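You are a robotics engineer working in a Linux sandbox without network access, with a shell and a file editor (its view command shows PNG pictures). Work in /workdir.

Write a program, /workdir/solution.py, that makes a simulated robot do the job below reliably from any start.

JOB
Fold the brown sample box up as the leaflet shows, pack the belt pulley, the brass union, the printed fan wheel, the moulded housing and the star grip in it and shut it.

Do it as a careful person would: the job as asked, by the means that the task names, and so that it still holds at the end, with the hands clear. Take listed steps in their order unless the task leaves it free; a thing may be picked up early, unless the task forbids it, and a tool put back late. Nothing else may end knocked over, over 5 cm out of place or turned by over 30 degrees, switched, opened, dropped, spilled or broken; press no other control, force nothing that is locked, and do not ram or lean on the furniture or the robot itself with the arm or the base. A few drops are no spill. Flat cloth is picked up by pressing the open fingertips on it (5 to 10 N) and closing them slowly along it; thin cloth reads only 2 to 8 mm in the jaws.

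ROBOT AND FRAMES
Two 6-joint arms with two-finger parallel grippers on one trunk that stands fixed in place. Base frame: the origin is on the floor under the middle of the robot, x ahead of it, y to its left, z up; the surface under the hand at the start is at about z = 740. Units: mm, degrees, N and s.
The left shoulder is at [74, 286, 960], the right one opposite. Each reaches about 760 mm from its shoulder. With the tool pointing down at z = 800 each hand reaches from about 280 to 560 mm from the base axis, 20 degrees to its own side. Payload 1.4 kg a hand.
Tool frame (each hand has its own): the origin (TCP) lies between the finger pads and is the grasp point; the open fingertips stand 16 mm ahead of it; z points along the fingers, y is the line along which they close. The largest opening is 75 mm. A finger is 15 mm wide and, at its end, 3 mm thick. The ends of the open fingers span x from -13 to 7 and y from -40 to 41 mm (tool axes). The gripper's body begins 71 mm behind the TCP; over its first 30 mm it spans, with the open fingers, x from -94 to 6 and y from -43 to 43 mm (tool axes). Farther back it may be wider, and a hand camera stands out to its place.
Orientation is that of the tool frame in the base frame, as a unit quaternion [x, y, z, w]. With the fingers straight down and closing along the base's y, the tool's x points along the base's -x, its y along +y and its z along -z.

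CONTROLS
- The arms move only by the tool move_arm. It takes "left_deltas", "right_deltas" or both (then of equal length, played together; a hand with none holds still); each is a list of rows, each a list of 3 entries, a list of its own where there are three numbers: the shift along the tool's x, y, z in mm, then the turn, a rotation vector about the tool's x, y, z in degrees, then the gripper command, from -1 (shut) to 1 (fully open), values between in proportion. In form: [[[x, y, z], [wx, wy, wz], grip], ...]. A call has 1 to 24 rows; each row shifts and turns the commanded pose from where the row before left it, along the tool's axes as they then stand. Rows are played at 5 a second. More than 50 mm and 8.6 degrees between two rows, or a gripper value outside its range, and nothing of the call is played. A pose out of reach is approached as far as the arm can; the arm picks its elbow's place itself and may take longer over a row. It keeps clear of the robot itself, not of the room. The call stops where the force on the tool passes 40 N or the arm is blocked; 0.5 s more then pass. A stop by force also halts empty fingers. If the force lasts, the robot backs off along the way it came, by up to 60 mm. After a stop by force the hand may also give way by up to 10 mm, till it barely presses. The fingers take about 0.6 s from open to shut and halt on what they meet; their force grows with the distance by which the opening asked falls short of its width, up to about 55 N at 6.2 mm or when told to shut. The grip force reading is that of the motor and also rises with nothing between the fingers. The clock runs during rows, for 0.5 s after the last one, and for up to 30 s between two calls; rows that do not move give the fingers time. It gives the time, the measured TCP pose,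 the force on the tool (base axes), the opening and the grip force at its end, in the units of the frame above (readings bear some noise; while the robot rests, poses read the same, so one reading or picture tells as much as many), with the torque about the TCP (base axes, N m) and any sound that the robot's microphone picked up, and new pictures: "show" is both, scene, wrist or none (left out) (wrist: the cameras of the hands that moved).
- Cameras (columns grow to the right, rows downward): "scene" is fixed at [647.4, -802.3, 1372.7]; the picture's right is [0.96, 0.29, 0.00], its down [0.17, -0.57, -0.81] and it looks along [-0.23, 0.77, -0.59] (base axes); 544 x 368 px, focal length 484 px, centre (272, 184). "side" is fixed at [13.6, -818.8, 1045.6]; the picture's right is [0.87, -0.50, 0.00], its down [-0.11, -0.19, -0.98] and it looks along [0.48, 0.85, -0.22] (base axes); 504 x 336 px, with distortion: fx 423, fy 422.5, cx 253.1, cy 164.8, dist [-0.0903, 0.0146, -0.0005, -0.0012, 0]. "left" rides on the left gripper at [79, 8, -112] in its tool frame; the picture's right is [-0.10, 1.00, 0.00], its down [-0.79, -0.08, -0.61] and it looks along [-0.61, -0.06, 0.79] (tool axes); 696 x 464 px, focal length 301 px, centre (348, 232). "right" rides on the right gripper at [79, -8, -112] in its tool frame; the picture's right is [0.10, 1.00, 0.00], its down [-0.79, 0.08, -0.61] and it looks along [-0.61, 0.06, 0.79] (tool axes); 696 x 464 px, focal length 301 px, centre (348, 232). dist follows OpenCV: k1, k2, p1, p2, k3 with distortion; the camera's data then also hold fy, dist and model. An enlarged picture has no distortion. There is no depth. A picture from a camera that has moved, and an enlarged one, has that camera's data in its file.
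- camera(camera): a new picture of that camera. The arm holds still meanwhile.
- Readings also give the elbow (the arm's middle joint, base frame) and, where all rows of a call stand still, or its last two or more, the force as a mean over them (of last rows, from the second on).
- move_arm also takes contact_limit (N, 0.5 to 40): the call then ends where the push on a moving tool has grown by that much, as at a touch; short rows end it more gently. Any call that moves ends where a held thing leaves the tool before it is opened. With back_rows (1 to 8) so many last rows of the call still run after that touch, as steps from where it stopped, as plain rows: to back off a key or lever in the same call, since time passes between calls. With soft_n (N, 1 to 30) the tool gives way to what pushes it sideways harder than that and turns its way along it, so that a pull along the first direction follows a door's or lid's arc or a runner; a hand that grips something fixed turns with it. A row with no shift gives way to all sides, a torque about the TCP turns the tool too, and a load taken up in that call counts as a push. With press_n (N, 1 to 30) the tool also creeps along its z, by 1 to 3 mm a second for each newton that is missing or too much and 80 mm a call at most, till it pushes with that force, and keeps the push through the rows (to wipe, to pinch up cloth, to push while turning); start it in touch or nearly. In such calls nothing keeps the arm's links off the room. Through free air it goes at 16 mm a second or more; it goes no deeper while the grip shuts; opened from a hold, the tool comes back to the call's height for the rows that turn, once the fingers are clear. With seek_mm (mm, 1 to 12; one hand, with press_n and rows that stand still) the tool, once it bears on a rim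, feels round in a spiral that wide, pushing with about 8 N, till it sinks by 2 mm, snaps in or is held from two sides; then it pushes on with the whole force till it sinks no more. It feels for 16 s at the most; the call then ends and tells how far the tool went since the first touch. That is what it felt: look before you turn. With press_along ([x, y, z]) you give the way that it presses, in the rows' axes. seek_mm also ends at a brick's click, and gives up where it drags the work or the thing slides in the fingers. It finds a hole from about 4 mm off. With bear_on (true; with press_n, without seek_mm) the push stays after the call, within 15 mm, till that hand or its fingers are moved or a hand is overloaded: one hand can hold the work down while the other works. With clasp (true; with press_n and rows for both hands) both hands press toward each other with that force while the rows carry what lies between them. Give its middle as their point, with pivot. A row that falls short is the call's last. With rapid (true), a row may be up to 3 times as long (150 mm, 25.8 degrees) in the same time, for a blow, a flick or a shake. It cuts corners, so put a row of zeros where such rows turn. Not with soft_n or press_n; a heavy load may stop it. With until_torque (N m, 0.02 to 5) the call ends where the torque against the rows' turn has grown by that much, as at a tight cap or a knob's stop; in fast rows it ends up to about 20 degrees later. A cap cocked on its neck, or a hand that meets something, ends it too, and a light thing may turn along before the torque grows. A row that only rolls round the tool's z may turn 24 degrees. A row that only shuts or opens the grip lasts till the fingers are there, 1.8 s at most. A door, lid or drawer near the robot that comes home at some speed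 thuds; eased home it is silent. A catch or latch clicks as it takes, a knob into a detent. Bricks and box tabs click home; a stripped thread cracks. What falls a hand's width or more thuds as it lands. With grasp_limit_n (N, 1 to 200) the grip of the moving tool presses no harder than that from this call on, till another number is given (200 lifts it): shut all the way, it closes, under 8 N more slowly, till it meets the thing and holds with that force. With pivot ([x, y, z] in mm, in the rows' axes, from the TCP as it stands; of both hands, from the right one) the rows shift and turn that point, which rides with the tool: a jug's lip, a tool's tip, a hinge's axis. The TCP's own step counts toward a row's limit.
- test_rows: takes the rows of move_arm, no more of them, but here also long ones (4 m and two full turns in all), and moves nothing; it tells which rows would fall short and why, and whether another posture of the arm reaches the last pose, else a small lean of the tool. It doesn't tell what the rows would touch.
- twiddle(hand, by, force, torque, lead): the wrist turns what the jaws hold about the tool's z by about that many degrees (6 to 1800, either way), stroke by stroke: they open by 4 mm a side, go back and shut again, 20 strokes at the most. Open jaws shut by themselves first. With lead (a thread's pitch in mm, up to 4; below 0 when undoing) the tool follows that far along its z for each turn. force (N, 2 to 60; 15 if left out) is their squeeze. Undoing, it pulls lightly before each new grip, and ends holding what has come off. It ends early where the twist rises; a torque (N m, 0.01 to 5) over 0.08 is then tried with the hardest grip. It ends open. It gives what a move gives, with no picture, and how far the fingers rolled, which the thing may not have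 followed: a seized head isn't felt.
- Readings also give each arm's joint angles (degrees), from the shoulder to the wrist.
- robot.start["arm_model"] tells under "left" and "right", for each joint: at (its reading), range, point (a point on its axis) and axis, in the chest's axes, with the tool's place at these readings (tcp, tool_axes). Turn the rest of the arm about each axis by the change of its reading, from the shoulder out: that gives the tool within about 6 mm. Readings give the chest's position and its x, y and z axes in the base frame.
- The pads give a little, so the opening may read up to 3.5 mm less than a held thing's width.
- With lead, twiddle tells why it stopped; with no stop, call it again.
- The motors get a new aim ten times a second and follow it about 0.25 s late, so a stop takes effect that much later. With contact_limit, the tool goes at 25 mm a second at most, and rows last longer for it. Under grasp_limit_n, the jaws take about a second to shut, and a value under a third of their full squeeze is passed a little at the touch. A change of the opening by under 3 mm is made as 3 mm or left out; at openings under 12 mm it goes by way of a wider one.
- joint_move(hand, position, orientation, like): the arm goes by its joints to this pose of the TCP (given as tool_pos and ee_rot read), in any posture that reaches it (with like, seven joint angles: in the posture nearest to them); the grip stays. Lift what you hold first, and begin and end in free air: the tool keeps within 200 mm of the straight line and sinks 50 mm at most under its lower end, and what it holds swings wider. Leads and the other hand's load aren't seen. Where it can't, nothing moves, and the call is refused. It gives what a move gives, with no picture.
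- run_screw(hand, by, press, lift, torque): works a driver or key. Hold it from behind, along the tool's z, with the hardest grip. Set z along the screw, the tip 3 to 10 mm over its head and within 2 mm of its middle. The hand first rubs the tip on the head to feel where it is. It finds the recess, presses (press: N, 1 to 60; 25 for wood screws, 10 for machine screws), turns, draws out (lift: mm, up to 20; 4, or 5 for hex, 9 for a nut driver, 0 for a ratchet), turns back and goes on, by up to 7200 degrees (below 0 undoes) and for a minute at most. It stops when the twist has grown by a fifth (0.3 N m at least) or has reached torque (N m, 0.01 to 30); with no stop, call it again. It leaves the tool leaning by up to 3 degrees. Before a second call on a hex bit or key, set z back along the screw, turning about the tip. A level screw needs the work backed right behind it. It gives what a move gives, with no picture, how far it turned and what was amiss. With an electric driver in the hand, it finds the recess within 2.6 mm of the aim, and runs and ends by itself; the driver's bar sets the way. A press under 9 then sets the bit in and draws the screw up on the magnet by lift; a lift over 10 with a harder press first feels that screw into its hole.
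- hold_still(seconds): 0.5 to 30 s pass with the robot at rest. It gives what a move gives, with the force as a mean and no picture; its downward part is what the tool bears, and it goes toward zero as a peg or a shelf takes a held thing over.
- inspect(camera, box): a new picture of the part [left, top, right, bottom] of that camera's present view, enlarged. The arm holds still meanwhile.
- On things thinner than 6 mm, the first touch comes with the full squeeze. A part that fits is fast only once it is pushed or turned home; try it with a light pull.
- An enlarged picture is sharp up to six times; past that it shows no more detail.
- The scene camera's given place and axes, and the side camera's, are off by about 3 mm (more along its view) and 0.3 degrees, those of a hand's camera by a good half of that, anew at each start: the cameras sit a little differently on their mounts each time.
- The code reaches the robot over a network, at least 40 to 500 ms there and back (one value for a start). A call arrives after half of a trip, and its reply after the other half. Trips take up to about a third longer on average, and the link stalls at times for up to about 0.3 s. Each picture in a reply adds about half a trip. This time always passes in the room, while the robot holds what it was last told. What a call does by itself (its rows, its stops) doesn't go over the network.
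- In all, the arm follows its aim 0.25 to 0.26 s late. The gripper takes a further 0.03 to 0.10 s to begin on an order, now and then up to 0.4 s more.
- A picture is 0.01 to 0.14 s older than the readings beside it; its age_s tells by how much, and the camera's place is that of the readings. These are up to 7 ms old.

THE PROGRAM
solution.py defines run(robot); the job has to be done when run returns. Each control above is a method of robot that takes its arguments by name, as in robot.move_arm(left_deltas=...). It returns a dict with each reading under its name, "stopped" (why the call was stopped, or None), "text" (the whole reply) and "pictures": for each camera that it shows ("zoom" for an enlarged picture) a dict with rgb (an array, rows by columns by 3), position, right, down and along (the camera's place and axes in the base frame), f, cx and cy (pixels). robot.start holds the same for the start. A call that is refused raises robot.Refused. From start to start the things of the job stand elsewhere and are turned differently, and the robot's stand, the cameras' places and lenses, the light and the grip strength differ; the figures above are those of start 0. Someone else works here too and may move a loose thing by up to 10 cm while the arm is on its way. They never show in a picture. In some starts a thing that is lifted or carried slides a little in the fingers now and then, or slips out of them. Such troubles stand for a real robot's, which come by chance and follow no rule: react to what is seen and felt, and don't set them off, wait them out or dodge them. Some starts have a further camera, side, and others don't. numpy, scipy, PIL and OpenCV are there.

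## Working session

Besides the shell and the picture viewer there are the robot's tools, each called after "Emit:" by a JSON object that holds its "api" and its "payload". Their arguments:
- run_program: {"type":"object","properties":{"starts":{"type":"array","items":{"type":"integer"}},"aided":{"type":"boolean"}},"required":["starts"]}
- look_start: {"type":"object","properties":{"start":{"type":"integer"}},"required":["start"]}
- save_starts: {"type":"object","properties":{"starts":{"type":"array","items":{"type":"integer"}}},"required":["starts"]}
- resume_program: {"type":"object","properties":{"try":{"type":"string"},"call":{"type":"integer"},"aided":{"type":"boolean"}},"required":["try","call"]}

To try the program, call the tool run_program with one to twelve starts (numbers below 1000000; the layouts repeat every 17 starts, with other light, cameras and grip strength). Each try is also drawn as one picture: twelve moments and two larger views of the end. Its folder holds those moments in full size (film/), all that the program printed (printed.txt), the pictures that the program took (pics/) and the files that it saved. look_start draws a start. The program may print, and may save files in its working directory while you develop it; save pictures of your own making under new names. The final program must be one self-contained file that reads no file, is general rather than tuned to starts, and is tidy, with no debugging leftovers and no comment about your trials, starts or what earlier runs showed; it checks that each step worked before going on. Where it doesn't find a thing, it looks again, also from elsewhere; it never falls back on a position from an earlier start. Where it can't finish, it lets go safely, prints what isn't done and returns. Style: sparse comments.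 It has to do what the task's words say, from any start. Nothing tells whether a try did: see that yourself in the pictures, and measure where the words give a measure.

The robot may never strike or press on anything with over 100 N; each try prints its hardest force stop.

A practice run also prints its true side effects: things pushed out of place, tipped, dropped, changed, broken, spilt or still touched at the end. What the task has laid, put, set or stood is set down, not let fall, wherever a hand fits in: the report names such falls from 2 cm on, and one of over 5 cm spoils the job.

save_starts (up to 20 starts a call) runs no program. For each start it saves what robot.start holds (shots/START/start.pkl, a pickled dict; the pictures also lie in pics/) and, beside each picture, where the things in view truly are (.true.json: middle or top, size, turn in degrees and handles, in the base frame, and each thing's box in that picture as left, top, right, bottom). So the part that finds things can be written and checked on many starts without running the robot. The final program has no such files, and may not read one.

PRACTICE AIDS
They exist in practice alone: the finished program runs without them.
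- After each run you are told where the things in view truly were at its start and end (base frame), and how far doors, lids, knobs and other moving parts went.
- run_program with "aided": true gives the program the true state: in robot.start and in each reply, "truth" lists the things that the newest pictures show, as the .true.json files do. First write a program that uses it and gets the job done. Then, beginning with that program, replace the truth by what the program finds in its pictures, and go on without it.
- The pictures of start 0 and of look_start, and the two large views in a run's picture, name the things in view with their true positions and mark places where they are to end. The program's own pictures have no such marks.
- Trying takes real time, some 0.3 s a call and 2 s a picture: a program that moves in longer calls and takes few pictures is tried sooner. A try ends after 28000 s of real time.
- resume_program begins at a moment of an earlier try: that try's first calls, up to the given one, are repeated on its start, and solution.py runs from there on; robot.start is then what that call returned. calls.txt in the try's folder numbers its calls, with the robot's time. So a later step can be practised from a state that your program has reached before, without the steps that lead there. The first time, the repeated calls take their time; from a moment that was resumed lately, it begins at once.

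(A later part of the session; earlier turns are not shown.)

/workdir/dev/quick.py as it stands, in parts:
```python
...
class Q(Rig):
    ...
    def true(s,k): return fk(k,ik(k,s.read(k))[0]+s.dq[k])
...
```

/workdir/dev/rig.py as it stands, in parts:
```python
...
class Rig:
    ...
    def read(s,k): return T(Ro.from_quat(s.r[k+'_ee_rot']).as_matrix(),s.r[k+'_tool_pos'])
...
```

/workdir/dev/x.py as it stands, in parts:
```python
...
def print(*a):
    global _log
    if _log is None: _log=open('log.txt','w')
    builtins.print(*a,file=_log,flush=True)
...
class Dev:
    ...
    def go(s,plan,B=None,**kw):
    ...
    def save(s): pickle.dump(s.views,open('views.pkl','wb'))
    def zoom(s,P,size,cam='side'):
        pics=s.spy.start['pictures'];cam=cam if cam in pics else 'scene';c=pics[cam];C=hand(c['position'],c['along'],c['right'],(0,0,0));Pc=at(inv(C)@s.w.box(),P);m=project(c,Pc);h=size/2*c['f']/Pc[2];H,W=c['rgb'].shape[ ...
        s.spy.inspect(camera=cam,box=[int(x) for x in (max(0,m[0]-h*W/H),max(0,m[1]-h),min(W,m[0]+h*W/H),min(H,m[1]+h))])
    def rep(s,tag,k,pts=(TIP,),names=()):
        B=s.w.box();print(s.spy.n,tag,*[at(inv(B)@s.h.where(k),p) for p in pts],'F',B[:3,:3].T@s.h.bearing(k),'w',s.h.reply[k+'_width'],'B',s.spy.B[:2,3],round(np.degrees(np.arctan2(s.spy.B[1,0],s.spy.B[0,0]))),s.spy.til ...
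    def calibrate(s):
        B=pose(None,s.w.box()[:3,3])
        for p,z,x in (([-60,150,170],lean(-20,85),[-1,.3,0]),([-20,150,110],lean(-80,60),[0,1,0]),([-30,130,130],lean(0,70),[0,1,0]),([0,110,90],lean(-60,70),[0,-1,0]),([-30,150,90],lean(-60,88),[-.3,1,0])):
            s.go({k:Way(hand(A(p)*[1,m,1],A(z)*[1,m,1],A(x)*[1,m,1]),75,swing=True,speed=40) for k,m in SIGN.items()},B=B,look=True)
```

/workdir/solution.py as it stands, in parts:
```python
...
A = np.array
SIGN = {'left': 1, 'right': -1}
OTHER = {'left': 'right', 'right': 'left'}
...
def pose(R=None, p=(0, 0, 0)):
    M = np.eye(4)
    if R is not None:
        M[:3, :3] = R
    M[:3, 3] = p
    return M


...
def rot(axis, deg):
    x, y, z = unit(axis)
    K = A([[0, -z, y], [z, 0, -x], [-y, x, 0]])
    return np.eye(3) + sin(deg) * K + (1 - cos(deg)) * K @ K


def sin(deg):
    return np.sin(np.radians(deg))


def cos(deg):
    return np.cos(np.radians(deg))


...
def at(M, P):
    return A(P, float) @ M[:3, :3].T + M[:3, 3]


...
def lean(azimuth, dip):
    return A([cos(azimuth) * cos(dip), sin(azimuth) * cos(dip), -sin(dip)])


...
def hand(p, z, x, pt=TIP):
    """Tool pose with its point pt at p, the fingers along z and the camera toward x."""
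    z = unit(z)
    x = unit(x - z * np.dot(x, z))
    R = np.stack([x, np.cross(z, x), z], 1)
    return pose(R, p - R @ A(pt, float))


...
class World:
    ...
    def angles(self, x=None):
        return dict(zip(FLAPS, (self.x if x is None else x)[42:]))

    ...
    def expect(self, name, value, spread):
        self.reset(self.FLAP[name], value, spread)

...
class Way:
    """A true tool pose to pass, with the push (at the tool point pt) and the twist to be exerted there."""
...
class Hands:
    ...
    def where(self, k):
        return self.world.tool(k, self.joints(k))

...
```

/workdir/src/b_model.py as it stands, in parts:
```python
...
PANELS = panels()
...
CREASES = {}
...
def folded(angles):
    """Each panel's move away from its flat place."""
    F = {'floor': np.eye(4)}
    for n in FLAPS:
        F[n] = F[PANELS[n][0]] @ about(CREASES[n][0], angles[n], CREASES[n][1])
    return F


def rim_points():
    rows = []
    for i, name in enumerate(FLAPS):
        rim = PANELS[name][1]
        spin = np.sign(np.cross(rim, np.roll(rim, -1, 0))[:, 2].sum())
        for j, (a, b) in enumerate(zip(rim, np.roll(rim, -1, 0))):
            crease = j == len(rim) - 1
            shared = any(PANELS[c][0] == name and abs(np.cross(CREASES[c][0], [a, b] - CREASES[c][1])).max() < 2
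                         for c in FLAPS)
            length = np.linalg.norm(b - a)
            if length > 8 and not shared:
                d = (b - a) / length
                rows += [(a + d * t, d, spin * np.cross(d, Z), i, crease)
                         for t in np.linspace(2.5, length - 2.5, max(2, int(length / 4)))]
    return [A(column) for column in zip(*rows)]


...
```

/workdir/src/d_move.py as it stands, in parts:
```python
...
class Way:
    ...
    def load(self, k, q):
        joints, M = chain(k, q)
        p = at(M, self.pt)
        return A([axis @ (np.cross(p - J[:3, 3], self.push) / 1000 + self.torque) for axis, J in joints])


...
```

```bash
cd /workdir; cat dev/x.py dev/e4.py dev/mk.sh dev/lg dev/sheet.py tmp/lib.py
```

```text
import pickle,builtins
np.set_printoptions(precision=1,suppress=True,linewidth=220)
_log=None
def print(*a):
    global _log
    if _log is None: _log=open('log.txt','w')
    builtins.print(*a,file=_log,flush=True)
class Spy:
    """records truth and views"""
    def __init__(s,robot): s.r=robot;s.start=robot.start;s.n=0;s.ang={};s.B=None;s.things={};s.take(robot.start);s.t=0
    def take(s,r):
        s.t=r.get('clock',0)
        for t in r.get('truth') or []:
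            if 'now' in t: s.ang[t['name'][17:].replace('lid wing','wing').replace('wall top','top').replace(' wall','')]=(t['now'],s.n)
            elif t['name']=='brown sample box': s.B=pose(rot(Z,t['yaw']+90),[*t['centre'][:2],740]);s.tilt=(t['tilt'],t['centre'][2])
            s.things[t['name']]=t
        if r.get('stopped'): print('STOP',s.n,r['stopped'][:150])
        if 'sound' in r.get('text','') or 'click' in r.get('text',''): print('SOUND',s.n,[l for l in r['text'].split('\n') if 'sound' in l or 'click' in l])
    def __getattr__(s,name):
        def f(**k):
            r=getattr(s.r,name)(**k);s.n+=1;s.take(r);return r
        return f
    def a(s,*names): return {n:(s.ang[n][0] if s.ang[n][1]==s.n else f'({s.ang[n][0]})') for n in names if n in s.ang}
class Dev:
    def __init__(s,robot):
        s.spy=Spy(robot);s.w=World(740);s.w.place(s.spy.B);s.h=Hands(s.spy,s.w);s.views=[]
    def go(s,plan,B=None,**kw):
        B=s.w.box() if B is None else B
        plan={k:[w.seen_from(B) for w in (v if isinstance(v,list) else [v])] for k,v in plan.items()}
        for k,v in plan.items():
            for w in v:
                if room(k,w.M)<1: print('LIMIT',s.spy.n,k,*ik(k,w.M))
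        r=s.h.move(plan,**kw)
        if kw.get('look'):
            for k in plan: s.look(k)
        return r
    def look(s,k):
        v=s.h.view(k);s.views.append((s.spy.n,k,v.pic,s.h.reading(k),v.q,s.w.x.copy(),s.w.P.copy(),dict(s.spy.ang),s.spy.B))
        if s.h.reply[k+'_width']>74: s.w.fit_mount(v)
        b=at(inv(s.w.box())@s.h.where(k),TIP);g=s.w.update(v);d=at(inv(s.w.box())@s.h.where(k),TIP)-b
        if s.spy.n>7 and (abs(d).max()>1.5 or sum(g.values())<30): print('  look',s.spy.n,k,sum(g.values()),d)
        return g
    def save(s): pickle.dump(s.views,open('views.pkl','wb'))
    def zoom(s,P,size,cam='side'):
        pics=s.spy.start['pictures'];cam=cam if cam in pics else 'scene';c=pics[cam];C=hand(c['position'],c['along'],c['right'],(0,0,0));Pc=at(inv(C)@s.w.box(),P);m=project(c,Pc);h=size/2*c['f']/Pc[2];H,W=c['rgb'].shape[:2]
        s.spy.inspect(camera=cam,box=[int(x) for x in (max(0,m[0]-h*W/H),max(0,m[1]-h),min(W,m[0]+h*W/H),min(H,m[1]+h))])
    def rep(s,tag,k,pts=(TIP,),names=()):
        B=s.w.box();print(s.spy.n,tag,*[at(inv(B)@s.h.where(k),p) for p in pts],'F',B[:3,:3].T@s.h.bearing(k),'w',s.h.reply[k+'_width'],'B',s.spy.B[:2,3],round(np.degrees(np.arctan2(s.spy.B[1,0],s.spy.B[0,0]))),s.spy.tilt,s.spy.a(*names))
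    def calibrate(s):
        B=pose(None,s.w.box()[:3,3])
        for p,z,x in (([-60,150,170],lean(-20,85),[-1,.3,0]),([-20,150,110],lean(-80,60),[0,1,0]),([-30,130,130],lean(0,70),[0,1,0]),([0,110,90],lean(-60,70),[0,-1,0]),([-30,150,90],lean(-60,88),[-.3,1,0])):
            s.go({k:Way(hand(A(p)*[1,m,1],A(z)*[1,m,1],A(x)*[1,m,1]),75,swing=True,speed=40) for k,m in SIGN.items()},B=B,look=True)
def side(g):
    k,o='right','left';N=('right side','left side');E=-136.9
    f1,f2,c=A([5,31,16.]),A([5,-31,16.]),A([5,0,16.])
    def W(v1,z1,v2,z2,lam,F=(0,0,0),**kw):
        y=unit([61,v1-v2,z1-z2]);x=rot(X,lam)@Y;x=unit(x-y*(x@y));return Way(hand([0,E+(v1+v2)/2,(z1+z2)/2],np.cross(x,y),x,c),60,F,c,**kw)
    H=lambda u,v,z,f=0,el=80,**kw:Way(hand([u,v,z],lean(-90,el),[-1,0,0]),0,[0,0,-f],**kw)
    g.go({k:W(-4,25,-8,25,3,swing=True),o:H(10,105,40,swing=True)},look=True)
    g.go({o:[H(10,105,3,speed=10),H(10,105,3,16,speed=10)],k:W(-4,8,-8,8,2,speed=10)},rest=1)
    V=[(0,8,7),(0,8,6),(0,8,7.5),(-1,9,7),(1,9,7),(0,8,6)]
    for i,(lam,z,n) in enumerate(V):
        g.go({k:[W(-3,0,-7,1.5,lam,speed=5),W(-3,0,-7,1.5,lam,[0,0,-3],speed=5),W(0,0,-4,1.5,lam,[0,n+1,-3],speed=6)]},rest=1)
        g.go({k:[W(0,z,-3,0,lam,[0,n,-1.5],speed=5),W(-4,z,0,0,lam,[0,n,-1.5],speed=5)]});g.rep(f'{V[i]}',k,(f1,f2),N[1:])
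        g.go({k:[W(-3,1,2,8,10,[0,n*.7,0],speed=5),W(4,1,2,10,20,[0,n*.5,0],speed=5),W(4,10,4,10,20,[0,1,.3],speed=5)]},rest=1);g.rep('   up',k,(f1,f2),N[1:]);g.zoom([0,E,10],90)
        ok=g.spy.tilt[1]>745
        if ok: break
        if i<len(V)-1: g.go({k:[W(3,3,3,3,18,speed=8),W(-12,8,-12,8,lam,speed=8),W(-4,8,-8,8,lam,speed=8)]},look=True)
    if ok:
      g.go({o:[H(25,105,3),H(0,90,30),H(0,-60,30,el=40),H(0,-84,5,el=40,speed=10),H(0,-84,4,15,el=40,speed=10)]},rest=1);g.rep('hold',o,names=N);g.zoom([0,E,10],120)
      def arc(a,f,r=37):
        lam=np.interp(a,[0,20,45],[20,24,35]);d=A([0,-cos(a),sin(a)]);n=A([0,sin(a),cos(a)]);p=A([0,-91.3,1.4])+d*r-n*1.4
        if a<90-lam:
            e=A([0,-91.3,1.4])+d*45.5-n*1.4;p=e+10*A([0,sin(lam),-cos(lam)]);n=unit(n+A([0,.5,0]))
        return W(p[1]-E,p[2],p[1]-E,p[2],lam,n*f,speed=5)
      for top in (30,45,60,90,120):
        for a in np.arange(max(12,g.spy.ang[N[0]][0])+8,top+15,15): a=min(a,top);g.go({k:arc(a,min(6,a*.2))},rest=1)
        g.rep(f'arc {a}',k,(c,),N[:1]);g.zoom([0,E+30,20],120)
        if g.spy.ang[N[0]][0]<3: break
        for a in np.arange(top-15,top-61,-15):
            g.go({k:arc(max(a,15),0)},rest=1);g.rep(f'back {a}',k,(c,),N[:1])
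            if g.spy.ang[N[0]][0]>a+6 or a<16: break
      g.spy.hold_still(seconds=10);g.zoom([0,E+30,20],120);g.rep('wait',k,(c,),N)
    g.save()

def ear(g):
    k,o='left','right';N=('left back ear','left side');pt=A([0,2.5,16.])
    def L(a,out=0,up=0,n=0,t=0,el=86,**kw):
        d=A([cos(a),0,sin(a)]);m=A([-sin(a),0,cos(a)]);p=A([66.3,110,1.4])+d*(53+out)+m*(up-1.4);R=rot(Y,-a*.7)
        M=hand(p,R@lean(180,el),Y,TIP);q=pt*[1,np.sign(-M[0,1]),1];return Way(hand(p,M[:3,2],Y,q),0,m*t-d*n,q,**kw)
    H=lambda z,f=0,**kw:Way(hand([-45,110,z],lean(75,50),[-1,0,0]),0,[0,0,-f],**kw)
    g.go({k:L(0,4,25,swing=True),o:H(40,swing=True)},look=True)
    g.go({o:[H(4,speed=10),H(4,16,speed=10)],k:L(0,4,8,speed=10)},rest=1);g.rep('hold',o)
    for top in (25,40,60):
        a0=max(0,g.spy.ang[N[0]][0])
        if a0>5: break
        g.go({k:[L(0,3,0,speed=5),L(0,3,0,0,-3,speed=5),L(0,0,0,6,-3,speed=6)]},rest=1);g.rep('in',k,names=N)
        for a in np.arange(5,top+1,5):
            g.go({k:L(a,0,0,6.5,min(2,a*.07),speed=4)},rest=1);g.rep(f'up {a}',k,names=N[:1])
            if g.spy.ang[N[0]][0]<a-8: break
        g.zoom([100,110,15],100,'scene');a=max(g.spy.ang[N[0]][0],0)
        g.go({k:[L(a,10,0,speed=8),L(0,20,15)]},rest=1);g.rep('off',k,names=N)
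def run(robot):
    g=Dev(robot);g.calibrate();(side if g.spy.B[1,3]<0 else ear)(g)
#!/bin/bash
cd /workdir; cat "$@" > solution.py; python3 -c "import ast;ast.parse(open('solution.py').read())"
#!/bin/bash
cd /workdir; date; d=$(ls -d runs/* | tail -${1:-1}); for x in $d; do echo == $x; cat $x/log.txt $x/printed.txt; done
import sys,glob,cv2,numpy as np,os
run=sorted(glob.glob('/workdir/runs/'+(sys.argv[1] if sys.argv[1]!='.' else '')+'*'))[-1];pat=sys.argv[2];sel=sys.argv[3] if len(sys.argv)>3 else ':';cols=int(sys.argv[4]) if len(sys.argv)>4 else 4
f=sorted(glob.glob(run+'/film/*.png')) if pat=='film' else sorted([x for p in pat.split(',') for x in glob.glob(run+'/pics/*'+p+'*.png')],key=lambda x:int(os.path.basename(x).split('_')[0]))
if sel.startswith('n'): 
    a,b=[int(x) for x in sel[1:].split('-')];f=[x for x in f if a<=int(os.path.basename(x).split('_')[0])<=b]
else: f=eval('f['+sel+']') if ':' in sel else [f[int(i)] for i in sel.split(',')]
w=min(696,1600//cols);h=w*2//3;ims=[]
for x in f:
    im=cv2.resize(cv2.imread(x),(w,h),interpolation=cv2.INTER_AREA);cv2.putText(im,os.path.basename(x)[:-4],(3,15),0,.5,(0,0,255),1);ims.append(im)
while len(ims)%cols: ims.append(ims[0]*0)
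cv2.imwrite('/workdir/tmp/a.png',np.vstack([np.hstack(ims[i:i+cols]) for i in range(0,len(ims),cols)]));print(run,len(f))
import pickle,time,glob,json,sys
exec(''.join(open(f).read() for f in sorted(glob.glob('/workdir/src/[abc]*.py'))))
np.set_printoptions(precision=1,suppress=True,linewidth=200)
def draw(W,v,col=(0,0,255),im=None,sc=1):
    if im is None: im=cv2.resize(v.pic['rgb'][...,::-1],None,fx=sc,fy=sc,interpolation=cv2.INTER_CUBIC)
    m,n,px,J,fl=W.outline(v,W.x)
    for a,b in zip((m+.5)*sc-.5,n): cv2.line(im,tuple(np.round(a).astype(int)),tuple(np.round(a+b*3).astype(int)),col,1)
    return im
def sheet(ims,c):
    while len(ims)%c: ims.append(ims[0]*0)
    cv2.imwrite('/workdir/tmp/a.png',np.vstack([np.hstack(ims[i:i+c]) for i in range(0,len(ims),c)]))
```

View /workdir/start0/pics/000_scene.png

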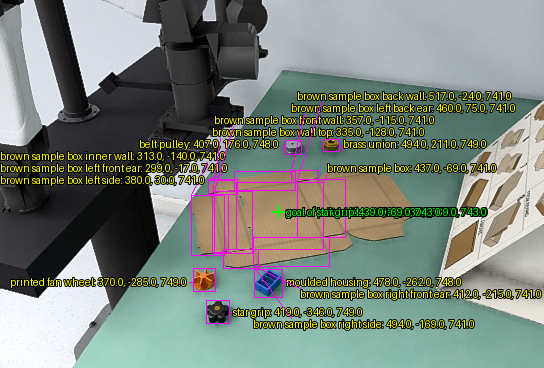

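```bash
cd /workdir; dev/lg 2 | cut -c1-200; ls runs; ls runs/016*/ ; python3 - <<'E'
import json
t=json.load(open('shots/0/pics/000_scene.true.json')) if __import__('os').path.exists('shots/0/pics/000_scene.true.json') else None
print(t)
E
```

```text
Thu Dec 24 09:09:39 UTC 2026
== runs/016_start12
STOP 9 stopped in row 18 (right hand): the arm was blocked; the commanded pose is now the measured one
9 hold [-44.1 115.7  11.2] F [-1.6 -0.   0.6] w 0.0 B [384.  45.] 2 (0, 742.0) {}
10 in [105.9 108.    0.5] F [-5.   1.4 -3.3] w 0.0 B [374.  40.] 5 (0, 742.0) {'left back ear': -0.0, 'left side': 0.0}
11 up 5 [ 82.  116.4   0.6] F [-2.9  1.2 -1.1] w 0.0 B [360.  36.] 9 (0, 742.0) {'left back ear': -0.0}
12 up 10 [ 74.2 117.7   0.8] F [-2.6  0.4  0.2] w 0.0 B [355.  34.] 11 (0, 742.0) {'left back ear': 0.0}
14 off [141.4 108.9  17.3] F [ 4.2 -0.8 -0.5] w 0.0 B [377.  35.] 2 (0, 742.0) {'left back ear': 0.0, 'left side': 0.0}
15 in [ 89.8 112.6   0.4] F [ 0.5 -1.  -5.2] w 0.0 B [363.  29.] 7 (0, 742.0) {'left back ear': 0.0, 'left side': -0.0}
16 up 5 [ 82.2 114.2   0.7] F [-3.8  1.8 -0.7] w 0.0 B [359.  28.] 8 (0, 742.0) {'left back ear': 0.0}
17 up 10 [ 75.3 116.1   0.7] F [-3.5  1.8 -1.1] w 0.0 B [355.  26.] 9 (0, 742.0) {'left back ear': 0.0}
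19 off [142.3 108.8  14.4] F [ 7.9 -1.9  0.1] w 0.0 B [369.  25.] 2 (0, 741.0) {'left back ear': 0.0, 'left side': 0.0}
20 in [ 90.1 111.5   1.7] F [-0.4 -0.7 -2.6] w 0.0 B [361.  24.] 5 (0, 742.0) {'left back ear': 0.0, 'left side': -0.0}
21 up 5 [ 85.4 113.6   0.7] F [-3.8  1.4  0.1] w 0.0 B [358.  23.] 6 (0, 742.0) {'left back ear': 0.0}
22 up 10 [ 80.7 116.3   0.9] F [-3.5  0.4 -0.3] w 0.0 B [356.  23.] 7 (0, 742.0) {'left back ear': 0.0}
24 off [141.8 107.7  17.1] F [-4.3  2.3  0.2] w 0.0 B [355.  22.] 4 (0, 742.0) {'left back ear': 0.1, 'left side': -0.0}
== runs/016_start4
12 (0, 8, 7) [  32.1 -139.4    9.2] [ -29.3 -136.8    0.5] F [-1.1  8.1 -0.5] w 60.1 B [415. -12.] 3 (2, 745.0) {'left side': 1.9}
13    up [  31.2 -133.2    8.6] [ -30.8 -133.     8.6] F [-1.2  1.2  1.5] w 60.1 B [415. -12.] 3 (4, 747.0) {'left side': 3.7}
16 hold [  0.6 -84.9   6.2] F [  0.3  -1.3 -17.3] w 0.0 B [415.  -8.] 3 (0, 741.0) {'right side': 1.0, 'left side': 1.4}
19 arc 30 [   2.3 -102.    37.2] F [-0.2 -1.1 -1.1] w 60.1 B [415.  -8.] 3 (0, 741.0) {'right side': 1.0}
22 wait [   2.3 -102.    37.2] F [-0.2 -1.1 -1.1] w 60.1 B [415.  -8.] 3 (0, 741.0) {'right side': 1.0, 'left side': 1.3}
002_start4
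003_start4
004_start0
005_start4
006_start4
007_start4
008_start4
009_start4
010_start4
011_start4
012_start0
012_start4
012_start7
013_start0
013_start12
013_start7
014_start4
015_start4
016_start12
016_start4
runs/016_start12/:
calls.txt
film
film.png
log.txt
pics
printed.txt
solution.py

runs/016_start4/:
calls.txt
film
film.png
log.txt
pics
printed.txt
solution.py
views.pkl
{'time_s': 0.0, 'things': [{'name': 'brown sample box', 'centre': [437.0, -69.0, 741.0], 'size': [183.0, 138.0, 3.0], 'yaw': -60.0, 'tilt': 0, 'foot_top_z': [740.0, 743.0], 'box': [236, 182, 323, 249]}, {'name': 'belt pulley', 'centre': [407.0, 176.0, 748.0], 'size': [38.0, 38.0, 17.0], 'yaw': -90.0, 'tilt': 0, 'foot_top_z': [740.0, 757.0], 'box': [285, 140, 301, 154]}, {'name': 'brown sample box inside', 'top': [439.0, -69.0, 743.0], 'size': [156.0, 101.0], 'yaw': -60.0}, {'name': 'brass union', 'centre': [494.0, 211.0, 749.0], 'size': [39.0, 34.0, 18.0], 'yaw': 12.0, 'tilt': 0, 'foot_top_z': [740.0, 758.0], 'box': [323, 139, 339, 151]}, {'name': 'printed fan wheel', 'centre': [370.0, -285.0, 749.0], 'size': [38.0, 38.0, 18.0], 'yaw': -102.0, 'tilt': 0, 'foot_top_z': [740.0, 758.0], 'box': [193, 268, 215, 291]}, {'name': 'moulded housing', 'centre': [478.0, -262.0, 748.0], 'size': [40.0, 28.0, 17.0], 'yaw': 70.0, 'tilt': 0, 'foot_top_z': [740.0, 757.0], 'box': [254, 269, 282, 297]}, {'name': 'star grip', 'centre': [419.0, -346.0, 749.0], 'size': [35.0, 36.0, 18.0], 'yaw': -110.0, 'tilt': 0, 'foot_top_z': [740.0, 758.0], 'box': [206, 300, 229, 323]}, {'name': 'brown sample box left front ear', 'centre': [299.0, -17.0, 741.0], 'handles': [[284.0, -36.0, 741.0]], 'moves': 'turns', 'axis': [-0.5, 0.87, 0.0], 'pivot': [323.0, -2.0, 741.0], 'now': -0.0, 'shut_open': [90.0, 0.0], 'box': [208, 179, 237,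 194]}, {'name': 'brown sample box inner wall', 'centre': [313.0, -140.0, 741.0], 'handles': [[301.0, -147.0, 741.0]], 'moves': 'turns', 'axis': [-0.5, 0.87, 0.0], 'pivot': [332.0, -129.0, 741.0], 'now': 0.0, 'shut_open': [90.0, 0.0], 'box': [191, 195, 224, 255]}, {'name': 'brown sample box right front ear', 'centre': [412.0, -215.0, 741.0], 'handles': [[390.0, -223.0, 741.0]], 'moves': 'turns', 'axis': [-0.5, 0.87, 0.0], 'pivot': [437.0, -202.0, 741.0], 'now': -0.0, 'shut_open': [90.0, 0.0], 'box': [223, 249, 258, 268]}, {'name': 'brown sample box wall top', 'centre': [335.0, -128.0, 741.0], 'moves': 'turns', 'axis': [-0.5, 0.87, 0.0], 'pivot': [338.0, -126.0, 741.0], 'now': -0.0, 'shut_open': [90.0, 0.0], 'box': [212, 194, 228, 252]}, {'name': 'brown sample box left side', 'centre': [380.0, 30.0, 741.0], 'moves': 'turns', 'axis': [0.87, 0.5, 0.0], 'pivot': [392.0, 10.0, 741.0], 'now': 0.0, 'shut_open': [90.0, 0.0], 'box': [234, 171, 295, 190]}, {'name': 'brown sample box front wall', 'centre': [357.0, -115.0, 741.0], 'moves': 'turns', 'axis': [-0.5, 0.87, 0.0], 'pivot': [377.0, -104.0, 741.0], 'now': -0.0, 'shut_open': [90.0, 0.0], 'box': [214, 191, 252, 253]}, {'name': 'brown sample box right side', 'centre': [494.0, -169.0, 741.0], 'moves': 'turns', 'axis': [-0.87, -0.5, 0.0], 'pivot': [482.0, -149.0, 741.0], 'now': 0.0, 'shut_open': [90.0, 0.0], 'box': [253, 237, 329, 266]}, {'name': 'brown sample box left back ear', 'centre': [460.0, 75.0, 741.0], 'handles': [[481.0, 76.0, 741.0]], 'moves': 'turns', 'axis': [0.5, -0.87, 0.0], 'pivot': [437.0, 63.0, 741.0], 'now': 0.0, 'shut_open': [90.0, 0.0], 'box': [291, 170, 318, 182]}, {'name': 'brown sample box back wall', 'centre': [517.0, -24.0, 741.0], 'moves': 'turns', 'axis': [0.5, -0.87, 0.0], 'pivot': [497.0, -35.0, 741.0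], 'now': -0.0, 'shut_open': [90.0, 0.0], 'box': [297, 179, 345, 237]}]}
```

```bash
cd /workdir; cat runs/015*/log.txt runs/014*/log.txt | cut -c1-170; cat runs/016_start12/printed.txt; tail -5 runs/016_start4/calls.txt | cut -c1-200; python3 - <<'E'
import json,glob
for f in sorted(glob.glob('shots/0/pics/*.true.json')):
    for t in json.load(open(f))['things']:
        if 'moves' in t: print(f[-18:-10],t['name'][17:],t['shut_open'],t.get('handles'))
E
```

```text
12 (2, 6, 4) [  30.9 -139.6    6.8] [ -30.7 -136.7    0.5] F [-1.4  4.7 -1.3] w 60.1 B [415. -12.] 4 (0, 742.0) {'left side': 0.0}
13    up [  29.8 -127.    12.5] [ -32.2 -126.9   12.8] F [-2.1 -0.2  0.8] w 60.1 B [415. -12.] 4 (0, 742.0) {'left side': 0.0}
17 (0, 8, 6) [  31.7 -139.4    8.4] [ -29.7 -136.5    0.1] F [-1.1  5.6 -1.3] w 60.1 B [415. -12.] 4 (2, 744.0) {'left side': 1.8}
18    up [  31.5 -134.6    8.5] [ -30.5 -134.1    8.4] F [-1.3  2.   2.1] w 60.1 B [415. -12.] 3 (3, 746.0) {'left side': 3.1}
22 (3, 5, 3) [  28.9 -139.6    5.4] [ -32.9 -136.4    0.7] F [-2.4  2.4 -1.4] w 60.1 B [415. -12.] 4 (0, 741.0) {'left side': -0.0}
23    up [  28.9 -129.8   11.3] [ -33.1 -129.7   11.3] F [-3.1 -0.5  2.3] w 60.1 B [415. -12.] 4 (0, 742.0) {'left side': -0.0}
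27 (5, 7, 5) [  28.7 -139.1    8.4] [ -32.8 -136.3    1.3] F [-1.9  5.1 -1.9] w 60.1 B [415. -12.] 4 (0, 742.0) {'left side': 0.0}
28    up [  30.8 -127.5   13.4] [ -31.2 -127.5   13.5] F [-1.2 -0.3  0.5] w 60.1 B [415. -11.] 3 (0, 742.0) {'left side': 0.0}
32 (-3, 7, 5) [  30.5 -139.8    7.5] [ -31.  -136.7    0.3] F [-1.9  4.3 -1. ] w 60.1 B [415. -11.] 3 (0, 742.0) {'left side': 0.0}
33    up [  29.4 -127.8   12.4] [ -32.6 -127.7   12.4] F [-2.4  0.9  0.9] w 60.1 B [415. -11.] 3 (0, 741.0) {'left side': 0.0}
37 (1, 7, 5) [  29.7 -139.6    8.3] [ -31.8 -136.7    0.8] F [-5.2  3.8  1. ] w 59.9 B [415. -11.] 4 (0, 741.0) {'left side': -0.0}
38    up [  29.2 -127.    13.8] [ -32.8 -127.    13.7] F [-6.3 -0.3  3.8] w 60.1 B [415. -11.] 3 (0, 741.0) {'left side': -0.0}
  look 1 left 278 [ 1.2 -3.2  1.9]
  look 1 right 263 [22.4 -8.4  0.1]
  look 2 left 307 [0.5 0.9 0.2]
  look 2 right 294 [ 0.6 -0.8 -0.8]
  look 3 left 254 [-0.3 -0.5 -0.1]
  look 3 right 250 [ 0.4 -0.   0.5]
  look 5 left 168 [0.2 0.4 0.1]
  look 5 right 133 [ 0.1  0.5 -0.3]
  look 7 left 202 [-0.3 -0.   0. ]
  look 7 right 204 [-0.1 -0.1  0.1]
[[  31.  -136.9    0. ]
 [ -31.  -136.9    0. ]] [[  31.  -136.9    0. ]
 [ -29.9 -141.2  -10.8]]
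  look 9 right 67 [-0.3  0.  -0.1]
  look 9 left 118 [ 0.2 -0.1  0.1]
10 hold [ 24.3 104.8   4.8] F [  1.2   0.  -16.3] w 0.0 B [415. -12.] 3 (0, 741.0) {}
11 down [  31.2 -140.2    0.7] [ -30.7 -144.3    2. ] F [-1.3 -0.5 -5.3] w 60.1 B [415. -12.] 3 (0, 741.0) {'right side': -0.0, 'left side': -0.0}
12 in [  30.7 -136.6    1. ] [ -31.1 -140.4    2.6] F [-1.4  6.3 -3.2] w 59.9 B [415. -12.] 3 (0, 741.0) {'right side': -0.1, 'left side': -0.0}
14 roll [  30.3 -135.3    6.4] [ -31.4 -139.2    1.7] F [-6.6  2.1  2.3] w 60.1 B [415. -12.] 3 (1, 744.0) {'right side': 0.1, 'left side': 1.3}
16 roll [  31.2 -114.6   22.5] [ -29.1 -118.6    8.8] F [-3.5  0.1 -0.2] w 60.1 B [415. -12.] 3 (0, 741.0) {'right side': 0.1, 'left side': -0.0}
18 yaw [  30.  -127.6   22.5] [ -30.8 -120.5   12.3] F [-0.  -0.6 -1. ] w 60.1 B [415. -12.] 3 (0, 741.0) {'right side': 0.1, 'left side': -0.0}
20 level [  30.7 -125.1    7.1] [ -31.3 -125.     7. ] F [ 2.2  0.1 -1.3] w 60.1 B [415. -12.] 3 (0, 741.0) {'right side': -0.0, 'left side': -0.0}
23 hold [  3.5 -84.2   6.1] F [ -0.8   0.5 -15.4] w 0.0 B [415. -12.] 3 (0, 741.0) {'right side': 0.1, 'left side': 0.0}
25 arc 20 [   3.7 -108.7   26.1] F [ 1.  -0.9 -0.1] w 60.1 B [415. -12.] 3 (0, 741.0) {'right side': 0.1, 'left side': 0.0}
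26 arc 30 [  4.9 -96.4  46.2] F [0.7 0.1 0.1] w 60.1 B [415. -12.] 3 (0, 741.0) {'right side': 0.1, 'left side': 0.0}
28 back 15 [   2.5 -127.8    7.3] F [ 1.2 -0.1 -0.3] w 60.1 B [415. -12.] 3 (0, 741.0) {'right side': 0.0, 'left side': 0.0}
29 back 0 [   2.6 -127.5    7.2] F [-0.9  0.4 -0.8] w 60.1 B [415. -12.] 3 (0, 741.0) {'right side': 0.0, 'left side': 0.0}
30 arc 20 [   4.8 -111.2   27.1] F [-0.6 -0.1  0.8] w 60.1 B [415. -12.] 3 (0, 741.0) {'right side': 0.1, 'left side': 0.0}
31 arc 35 [  1.5 -92.6  51.1] F [ 1.   0.2 -0.1] w 60.1 B [415. -12.] 3 (0, 741.0) {'right side': 0.1, 'left side': 0.0}
32 arc 45 [  0.1 -88.5  57.3] F [ 2.3 -0.  -0.7] w 60.1 B [415. -12.] 3 (0, 741.0) {'right side': 0.1, 'left side': 0.0}
34 back 30 [   2.1 -125.8   16.8] F [-1.1 -0.5  0.9] w 60.1 B [415. -12.] 3 (0, 741.0) {'right side': 0.1, 'left side': 0.0}
35 back 15 [   0.4 -132.7    4.9] F [-1.5  0.3  0.5] w 60.1 B [415. -12.] 3 (0, 741.0) {'right side': 0.1, 'left side': 0.0}
36 back 0 [   0.4 -132.5    4.9] F [1.5 0.7 0.2] w 59.9 B [415. -12.] 3 (0, 741.0) {'right side': 0.1, 'left side': 0.0}
37 arc 20 [   2.7 -110.9   27.7] F [-0.3 -0.3  0.2] w 60.1 B [415. -12.] 3 (0, 741.0) {'right side': 0.1, 'left side': 0.0}
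38 arc 35 [  1.8 -92.5  51.3] F [ 0.3 -0.1 -0.9] w 60.1 B [415. -12.] 3 (0, 741.0) {'right side': 0.1, 'left side': 0.0}
39 arc 50 [ -1.1 -85.7  57.5] F [ 0.9 -0.2 -0.5] w 60.1 B [415. -12.] 3 (0, 741.0) {'right side': 0.1, 'left side': 0.0}
40 arc 60 [  0.6 -82.6  63.6] F [0.6 0.2 2.2] w 60.1 B [415. -12.] 3 (0, 741.0) {'right side': 0.1, 'left side': 0.0}
42 back 45 [   0.2 -117.8   26. ] F [ 0.2 -1.3 -3.4] w 60.1 B [415. -12.] 3 (0, 741.0) {'right side': 0.1, 'left side': 0.0}
43 back 30 [   0.1 -127.8   14.9] F [-0.8  0.2  0.8] w 60.1 B [415. -12.] 3 (0, 741.0) {'right side': 0.1, 'left side': 0.0}
44 back 15 [   1.1 -131.9    4.7] F [1.3 0.  0.1] w 59.9 B [415. -12.] 3 (0, 741.0) {'right side': 0.1, 'left side': 0.0}
45 back 0 [   1.5 -132.     4.8] F [ 1.3  0.8 -1.2] w 60.1 B [415. -12.] 3 (0, 741.0) {'right side': 0.1, 'left side': 0.0}
46 arc 20 [   4.9 -111.8   28.7] F [ 5.1 -0.4 -1.7] w 60.1 B [415. -12.] 3 (0, 741.0) {'right side': 0.1, 'left side': -0.0}
47 arc 35 [  1.2 -92.4  51.8] F [ 2.1 -1.1 -0.3] w 60.1 B [415. -12.] 3 (0, 741.0) {'right side': 0.1, 'left side': -0.0}
48 arc 50 [  0.5 -86.7  59.1] F [ 0.2 -0.5 -2. ] w 60.1 B [415. -12.] 3 (0, 741.0) {'right side': 0.1, 'left side': -0.0}
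49 arc 65 [ -1.4 -79.1  63.9] F [1.9 0.1 0.6] w 60.1 B [415. -12.] 3 (0, 741.0) {'right side': 0.1, 'left side': -0.0}
50 arc 80 [ -4.4 -70.5  60.4] F [-1.6  0.1  0.1] w 60.1 B [415. -12.] 3 (0, 741.0) {'right side': 0.1, 'left side': -0.0}
51 arc 90 [ -4.9 -65.8  57.7] F [-0.7  0.4 -0.2] w 60.1 B [415. -12.] 3 (0, 741.0) {'right side': 0.1, 'left side': -0.0}
53 back 75 [  -2.2 -100.1   38.3] F [ 2.3 -1.  -0.2] w 60.1 B [415. -12.] 3 (0, 741.0) {'right side': 0.1, 'left side': -0.0}
54 back 60 [  -0.8 -108.5   33.4] F [ 1.2 -0.8 -1.3] w 60.1 B [415. -12.] 3 (0, 741.0) {'right side': 0.1, 'left side': -0.0}
55 back 45 [   1.2 -116.4   27. ] F [ 1.2 -0.9 -1.3] w 60.1 B [415. -12.] 3 (0, 741.0) {'right side': 0.1, 'left side': -0.0}
56 back 30 [   0.8 -127.8   14.6] F [-0.7  0.1  1.2] w 60.1 B [415. -12.] 3 (0, 741.0) {'right side': 0.1, 'left side': -0.0}
57 arc 20 [   4.3 -112.8   24.4] F [ 4.3  1.6 -0.4] w 60.1 B [415. -12.] 3 (0, 741.0) {'right side': 0.1, 'left side': -0.0}
58 arc 35 [  1.7 -92.9  51.9] F [ 5.2 -2.7 -2.7] w 60.1 B [415. -12.] 3 (0, 741.0) {'right side': 0.1, 'left side': -0.0}
59 arc 50 [ -0.6 -86.1  58.1] F [ 1.6 -0.2 -0.7] w 60.1 B [415. -12.] 3 (0, 741.0) {'right side': 0.1, 'left side': -0.0}
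60 arc 65 [ -1.4 -78.6  63.7] F [-2.6  0.8  0.9] w 60.1 B [415. -12.] 3 (0, 741.0) {'right side': 0.1, 'left side': -0.0}
61 arc 80 [ -5.2 -71.4  60.2] F [-1.3  0.1  1.1] w 60.1 B [415. -12.] 3 (0, 741.0) {'right side': 0.1, 'left side': -0.0}
62 arc 95 [ -7.8 -65.8  53. ] F [-0.2  0.8  0.5] w 60.1 B [415. -12.] 3 (0, 741.0) {'right side': 0.1, 'left side': -0.0}
63 arc 110 [ -8.5 -61.1  43.3] F [ 0.3  0.2 -1.5] w 60.1 B [415. -12.] 3 (0, 741.0) {'right side': 0.1, 'left side': -0.0}
64 arc 120 [ -8.3 -60.   41.3] F [ 1.3  2.7 -3. ] w 59.9 B [415. -12.] 3 (0, 741.0) {'right side': 0.1, 'left side': -0.0}
66 back 105 [ -3.8 -80.6  36.5] F [ 0.1 -0.1  1.1] w 60.1 B [415. -12.] 3 (0, 741.0) {'right side': 0.1, 'left side': -0.0}
67 back 90 [ -1.3 -90.   38.5] F [-8.   0.4  3.9] w 60.1 B [415. -12.] 3 (0, 741.0) {'right side': 0.1, 'left side': -0.0}
68 back 75 [  0.1 -98.9  38.2] F [-0.6 -0.5 -0.1] w 60.1 B [415. -12.] 3 (0, 741.0) {'right side': 0.1, 'left side': -0.0}
69 back 60 [  -0.8 -109.3   34.5] F [ 2.5 -0.8 -0.5] w 60.1 B [415. -12.] 3 (0, 741.0) {'right side': 0.1, 'left side': -0.0}
71 wait [  -0.8 -109.3   34.5] F [ 2.5 -0.8 -0.5] w 60.1 B [415. -12.] 3 (0, 741.0) {'right side': 0.1, 'left side': -0.0}
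18 56.7 s move_arm
19 58.7 s move_arm
20 59.1 s inspect
21 70.3 s hold_still
22 70.7 s inspect
000_left left front ear [90.0, 0.0] [[284.0, -36.0, 741.0]]
000_left inner wall [90.0, 0.0] [[301.0, -147.0, 741.0]]
000_left right front ear [90.0, 0.0] [[390.0, -223.0, 741.0]]
000_left wall top [90.0, 0.0] None
000_left left side [90.0, 0.0] None
000_left front wall [90.0, 0.0] None
000_left right side [90.0, 0.0] None
000_left left back ear [90.0, 0.0] [[481.0, 76.0, 741.0]]
000_left back wall [90.0, 0.0] None
00_right left front ear [90.0, 0.0] [[284.0, -36.0, 741.0]]
00_right inner wall [90.0, 0.0] [[301.0, -147.0, 741.0]]
00_right right front ear [90.0, 0.0] [[390.0, -223.0, 741.0]]
00_right wall top [90.0, 0.0] None
00_right left side [90.0, 0.0] None
00_right front wall [90.0, 0.0] None
00_right right side [90.0, 0.0] None
00_right left back ear [90.0, 0.0] [[481.0, 76.0, 741.0]]
00_right back wall [90.0, 0.0] None
00_scene left front ear [90.0, 0.0] [[284.0, -36.0, 741.0]]
00_scene inner wall [90.0, 0.0] [[301.0, -147.0, 741.0]]
00_scene right front ear [90.0, 0.0] [[390.0, -223.0, 741.0]]
00_scene wall top [90.0, 0.0] None
00_scene left side [90.0, 0.0] None
00_scene front wall [90.0, 0.0] None
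00_scene right side [90.0, 0.0] None
00_scene left back ear [90.0, 0.0] [[481.0, 76.0, 741.0]]
00_scene back wall [90.0, 0.0] None
000_side left front ear [90.0, 0.0] [[284.0, -36.0, 741.0]]
000_side inner wall [90.0, 0.0] [[301.0, -147.0, 741.0]]
000_side right front ear [90.0, 0.0] [[390.0, -223.0, 741.0]]
000_side wall top [90.0, 0.0] None
000_side left side [90.0, 0.0] None
000_side front wall [90.0, 0.0] None
000_side right side [90.0, 0.0] None
000_side left back ear [90.0, 0.0] [[481.0, 76.0, 741.0]]
000_side back wall [90.0, 0.0] None
```

```bash
cd /workdir; ls pics tmp | head -80; ls runs/002*/pics | head -30
```

```text
pics:

tmp:
a.png
b.png
c1.py
c2.py
c3.py
c4.py
c5.py
c6.py
c7.py
c8.py
cal1.pkl
dbg.py
f1.py
f2.py
k.py
lib.py
lin.pkl
ortho.npy
rect.py
res.pkl
t1.py
t2.py
t3.py
t4.py
t5.py
tr.py
000_left.json
000_left.png
000_right.json
000_right.png
000_scene.json
000_scene.png
000_side.json
000_side.png
001_zoom.json
001_zoom.png
002_zoom.json
002_zoom.png
003_zoom.json
003_zoom.png
004_zoom.json
004_zoom.png
005_zoom.json
005_zoom.png
006_zoom.json
006_zoom.png
```

```bash
cd /workdir; python3 - <<'E'
s=open('src/b_model.py').read()
s=s.replace('''def rim_points():''','''def flap_frame(name, angles):
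    """Origin in the middle of the crease, x toward the free edge, z the way it folds."""
    axis, rim = CREASES[name][0], PANELS[name][1]
    return folded(angles)[name] @ pose(np.stack([np.cross(Z, axis), -axis, Z], 1), (rim[0] + rim[-1]) / 2)


def rim_points():''')
open('src/b_model.py','w').write(s)
E
cat > dev/e5.py <<'E'
def FF(g,name,a): return flap_frame(name,{**g.w.angles(),name:a})
def ear_set(g,k,tops):
    s=SIGN[k];N=(f'{k} back ear',f'{k} side');w=70;pB=A([0,s*(w/2+1),16]);pA=A([0,-s*w/2,16])
    def W(a,up=0,f=0,width=None,**kw):
        d=A([66.3+53*cos(a)+1.4*sin(a)-50.5,0,1.4+53*sin(a)-1.4*cos(a)-2.8]);psi=np.degrees(np.arctan2(d[2],d[0]))-(a<1)*1.2;R=rot(Y,-psi)
        return Way(hand([50.5,s*117,2.8+up],R@-Z,-s*Y,pB),width,[0,0,-f],pB,**kw)
    for top in tops:
        a0=max(0,g.spy.ang.get(N[0],(0,))[0])
        if a0>12: break
        g.go({k:W(a0,25,0,74,swing=True)},look=True)
        g.go({k:[W(a0,0,speed=10),W(a0,0,15,speed=10)]},rest=1);g.rep('down',k,(pB,pA),N)
        g.go({k:W(a0,0,15,0)},rest=4,grasp_limit_n=6);g.rep('shut',k,(pB,pA),N)
        for a in np.arange(a0+8,top+8,8):
            g.go({k:W(min(a,top),0,15,speed=4)},rest=1);g.rep(f'up {a}',k,(pB,pA),N[:1])
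        g.zoom([90,s*117,15],110)
        g.go({k:[W(top-5,0,8,75),W(top-10,0,0,speed=10),W(top-10,30)]},rest=1,grasp_limit_n=200);g.rep('off',k,names=N)
    g.spy.hold_still(seconds=5);g.rep('later',k,names=N)
    return g.spy.ang[N[0]][0]
def side_fold(g,k,e):
    s=SIGN[k];o=OTHER[k];n=f'{k} side';N=(n,f'{k} back ear',f'{o} side');g.w.expect(N[1],e,3);w=24
    H=lambda z,f=0,**kw:Way(hand([10,-s*105,z],lean(s*90,80),[-1,0,0]),0,[0,0,-f],**kw)
    zt=lean(-s*90,40);low=A([5,np.sign(-np.cross(zt,-X)[2])*w/2,16])
    U=lambda u,v,z,f=0,**kw:Way(hand([u,s*v,z],zt,-X,low),w,[0,0,-f],low,**kw)
    g.go({o:H(40,swing=True),k:U(96,150,25,swing=True)},look=True)
    g.go({o:[H(3,speed=10),H(3,14,speed=10)],k:[U(96,142,3,speed=10),U(96,142,2,1.5,speed=10)]},rest=1);g.rep('pre',k,(low,),N)
    g.go({k:[U(96,126,2,1.5,speed=6)]},rest=1);g.rep('under',k,(low,),N);g.zoom([90,s*130,10],90)
    g.go({k:[U(96,122,10,speed=6),U(-8,122,10,speed=15)]},rest=1);g.rep('slid',k,(low,),N)
    def P(a,width=None,m=0,f=0,r=20,off=0,**kw):
        F=FF(g,n,a);return Way(hand(at(F,[r,0,off])-[3,0,0],-F[:3,0],-X),width,[0,0,-f],torque=-F[:3,1]*m,**kw)
    g.go({k:P(40,off=w/2-1.4,speed=6)},rest=1);g.rep('deep',k,(low,),N)
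    g.go({k:P(40,0,.3,3,speed=4)},rest=2);g.rep('pinch',k,names=N);g.zoom([0,s*110,20],120)
    a=40
    for top in (45,60,90,105,120,135):
        if g.spy.ang[n][0]<10: break
        g.go({k:[P(b,0,.4,4,speed=8) for b in np.linspace(a,top,int((top-a)/12)+2)[1:]]},rest=2);g.rep(f'top {top}',k,names=N);print('   hand',np.degrees(np.arctan2(g.h.where(k)[2,2]*-1,-s*g.h.where(k)[1,2])),'T',g.h.reply[k+'_ft_torque'])
        if top in(90,135): g.zoom([0,s*100,30],160)
        b=max(40,top-22);g.go({k:[P(b,speed=8),P(b,50)]},rest=2);g.rep('   free',k,names=N);a=max(40,g.spy.ang[n][0])
        if top<135: g.go({k:[P(a),P(a,0)]},rest=2)
    g.go({k:P(a,r=80),o:H(40)},rest=1);g.rep('out',k,names=N)
    for t in (10,30): g.spy.hold_still(seconds=t);g.rep('wait',k,names=N)
    g.zoom([0,s*100,30],160)
def run(robot):
    g=Dev(robot);g.calibrate();top={415:25,392:35,404:45,347:60}[round(g.spy.B[0,3])]
    e=ear_set(g,'right',[top,top+15,top+30])
    if e>6: side_fold(g,'right',e)
    g.save()
E
dev/mk.sh src/[a-d]*.py dev/x.py dev/e5.py; cat > dev/fake.py <<'E'
"""dry run of solution.py against a trivial robot: catches typos and joint limits"""
import sys,pickle,json,numpy as np,os
os.makedirs('/workdir/tmp/dry',exist_ok=True);src=open('/workdir/solution.py').read();n=int(sys.argv[1]);st=pickle.load(open(f'/workdir/shots/{n}/start.pkl','rb'))
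tr=json.load(open(f'/workdir/shots/{n}/pics/000_scene.true.json'))['things'];os.chdir('/workdir/tmp/dry');G={};exec(src,G);A=np.array
for t in tr:
    if 'now' in t: t['now']=float(sys.argv[2]) if len(sys.argv)>2 else 0
class R:
    Refused=RuntimeError
    def __init__(s): s.start=dict(st,truth=tr);s.r=dict(s.start);s.t=0
    def move_arm(s,**k):
        from scipy.spatial.transform import Rotation as Ro
        r=dict(s.r,stopped=None,text='')
        for h in('left','right'):
            M=G['pose'](Ro.from_quat(r[h+'_ee_rot']).as_matrix(),r[h+'_tool_pos'])
            for d,w,g in k.get(h+'_deltas',[]): M=M@G['twist'](np.r_[d,w]);r[h+'_width']=(g+1)*37.5
            r[h+'_tool_pos']=M[:3,3];r[h+'_ee_rot']=Ro.from_matrix(M[:3,:3]).as_quat()
        s.t+=.7+.2*max(len(k.get(h+'_deltas',[])) for h in('left','right'));r['clock']=s.t;s.r=r;return r
    def __getattr__(s,n): return lambda **k:s.r
G['World'].update=lambda s,v:{f:50 for f in G['FLAPS']};G['World'].fit_mount=lambda s,v:None
r=R();G['run'](r);print('sim time',r.t)
for l in open('log.txt'):
    if 'LIMIT' in l or 'CLASH' in l or len(sys.argv)>3: print(l.rstrip()[:160])
E
python3 dev/fake.py 4 11; python3 dev/fake.py 7 11
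```

```text
sim time 162.3
LIMIT 7 right [ 17.5  22.9 125.3  26.9  93.7 127.3] 225.79735228138685
LIMIT 9 right [ 17.5  27.2 126.6  21.3  93.7 127.3] 230.49603576635246
LIMIT 9 right [ 17.5  27.2 126.6  21.3  93.7 127.3] 230.49603576635246
LIMIT 10 right [ 17.5  27.2 126.6  21.3  93.7 127.3] 230.49603576635246
LIMIT 11 right [ 19.9  23.9 132.2  14.3  97.9 129.2] 251.8946320798558
LIMIT 12 right [ 22.5  21.4 137.5   7.2 102.5 131. ] 272.7764439238173
LIMIT 13 right [ 25.5  19.7 142.6  -0.2 107.5 132.7] 292.8817304488149
LIMIT 14 right [ 28.7  19.  147.2  -8.  113.  134.2] 311.87815809029166
LIMIT 15 right [ 32.2  19.7 151.4 -16.5 118.9 135.6] 329.3351433362416
LIMIT 16 right [ 35.9  22.  155.  -25.8 125.4 136.6] 344.6959902807627
LIMIT 17 right [ 36.4  22.4 155.4 -27.  126.2 136.7] 346.43535802789927
LIMIT 19 right [ 34.1  20.6 153.3 -21.  122.1 136.1] 337.3179664406449
LIMIT 19 right [ 31.8  19.5 150.9 -15.4 118.2 135.4] 327.25488223200364
LIMIT 19 right [ 31.8  11.2 149.7  -5.8 118.2 135.4] 322.2035318951621
LIMIT 20 right [ 17.5  22.9 125.3  26.9  93.7 127.3] 225.79735228138685
LIMIT 21 right [ 17.5  27.2 126.6  21.3  93.7 127.3] 230.49603576635246
LIMIT 21 right [ 17.5  27.2 126.6  21.3  93.7 127.3] 230.49603576635246
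LIMIT 22 right [ 17.5  27.2 126.6  21.3  93.7 127.3] 230.49603576635246
LIMIT 23 right [ 19.9  23.9 132.2  14.3  97.9 129.2] 251.8946320798558
LIMIT 24 right [ 22.5  21.4 137.5   7.2 102.5 131. ] 272.7764439238173
LIMIT 25 right [ 25.5  19.7 142.6  -0.2 107.5 132.7] 292.8817304488149
LIMIT 26 right [ 28.7  19.  147.2  -8.  113.  134.2] 311.87815809029166
LIMIT 27 right [ 32.2  19.7 151.4 -16.5 118.9 135.6] 329.3351433362416
LIMIT 28 right [ 35.9  22.  155.  -25.8 125.4 136.6] 344.6959902807627
LIMIT 29 right [ 39.8  26.2 158.  -36.2 132.2 137.1] 357.2586381752954
LIMIT 30 right [ 43.6  32.6 160.1 -48.1 139.4 136.9] 366.1815594013227
LIMIT 32 right [ 41.2  28.4 158.9 -40.5 134.9 137.2] 361.08034684211214
LIMIT 32 right [ 38.8  25.  157.3 -33.5 130.5 137.1] 354.42418305261174
LIMIT 32 right [ 38.8  14.5 157.  -22.7 130.5 137.1] 353.11116912278146
LIMIT 33 right [ 17.5  22.9 125.3  26.9  93.7 127.3] 225.79735228138685
LIMIT 34 right [ 17.5  27.2 126.6  21.3  93.7 127.3] 230.49603576635246
LIMIT 34 right [ 17.5  27.2 126.6  21.3  93.7 127.3] 230.49603576635246
LIMIT 35 right [ 17.5  27.2 126.6  21.3  93.7 127.3] 230.49603576635246
LIMIT 36 right [ 19.9  23.9 132.2  14.3  97.9 129.2] 251.8946320798558
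LIMIT 37 right [ 22.5  21.4 137.5   7.2 102.5 131. ] 272.7764439238173
LIMIT 38 right [ 25.5  19.7 142.6  -0.2 107.5 132.7] 292.8817304488149
LIMIT 39 right [ 28.7  19.  147.2  -8.  113.  134.2] 311.87815809029166
LIMIT 40 right [ 32.2  19.7 151.4 -16.5 118.9 135.6] 329.3351433362416
LIMIT 41 right [ 35.9  22.  155.  -25.8 125.4 136.6] 344.6959902807627
LIMIT 42 right [ 39.8  26.2 158.  -36.2 132.2 137.1] 357.2586381752954
LIMIT 43 right [ 43.6  32.6 160.1 -48.1 139.4 136.9] 366.1815594013227
LIMIT 44 right [ 47.3  41.3 161.1 -62.1 146.8 135.2] 370.491580066834
LIMIT 45 right [ 50.3  50.9 160.8 -77.  153.3 131.5] 369.42202667368423
LIMIT 47 right [ 48.2  43.8 161.1 -66.1 148.7 134.4] 370.7087172774191
LIMIT 47 right [ 46.   37.8 160.8 -56.6 144.1 136. ] 369.48610933914824
LIMIT 47 right [ 46.   25.5 162.2 -45.7 144.1 136. ] 375.24569705819664
LIMIT 74 right [ 41.3  73.2  53.1  95.  109.8  68.8] 30.080148989789222Traceback (most recent call last):
  File "/workdir/dev/fake.py", line 20, in <module>
    r=R();G['run'](r);print('sim time',r.t)
          ~~~~~~~~^^^
  File "<string>", line 615, in run
  File "<string>", line 589, in ear_set
KeyError: 'right back ear'
```

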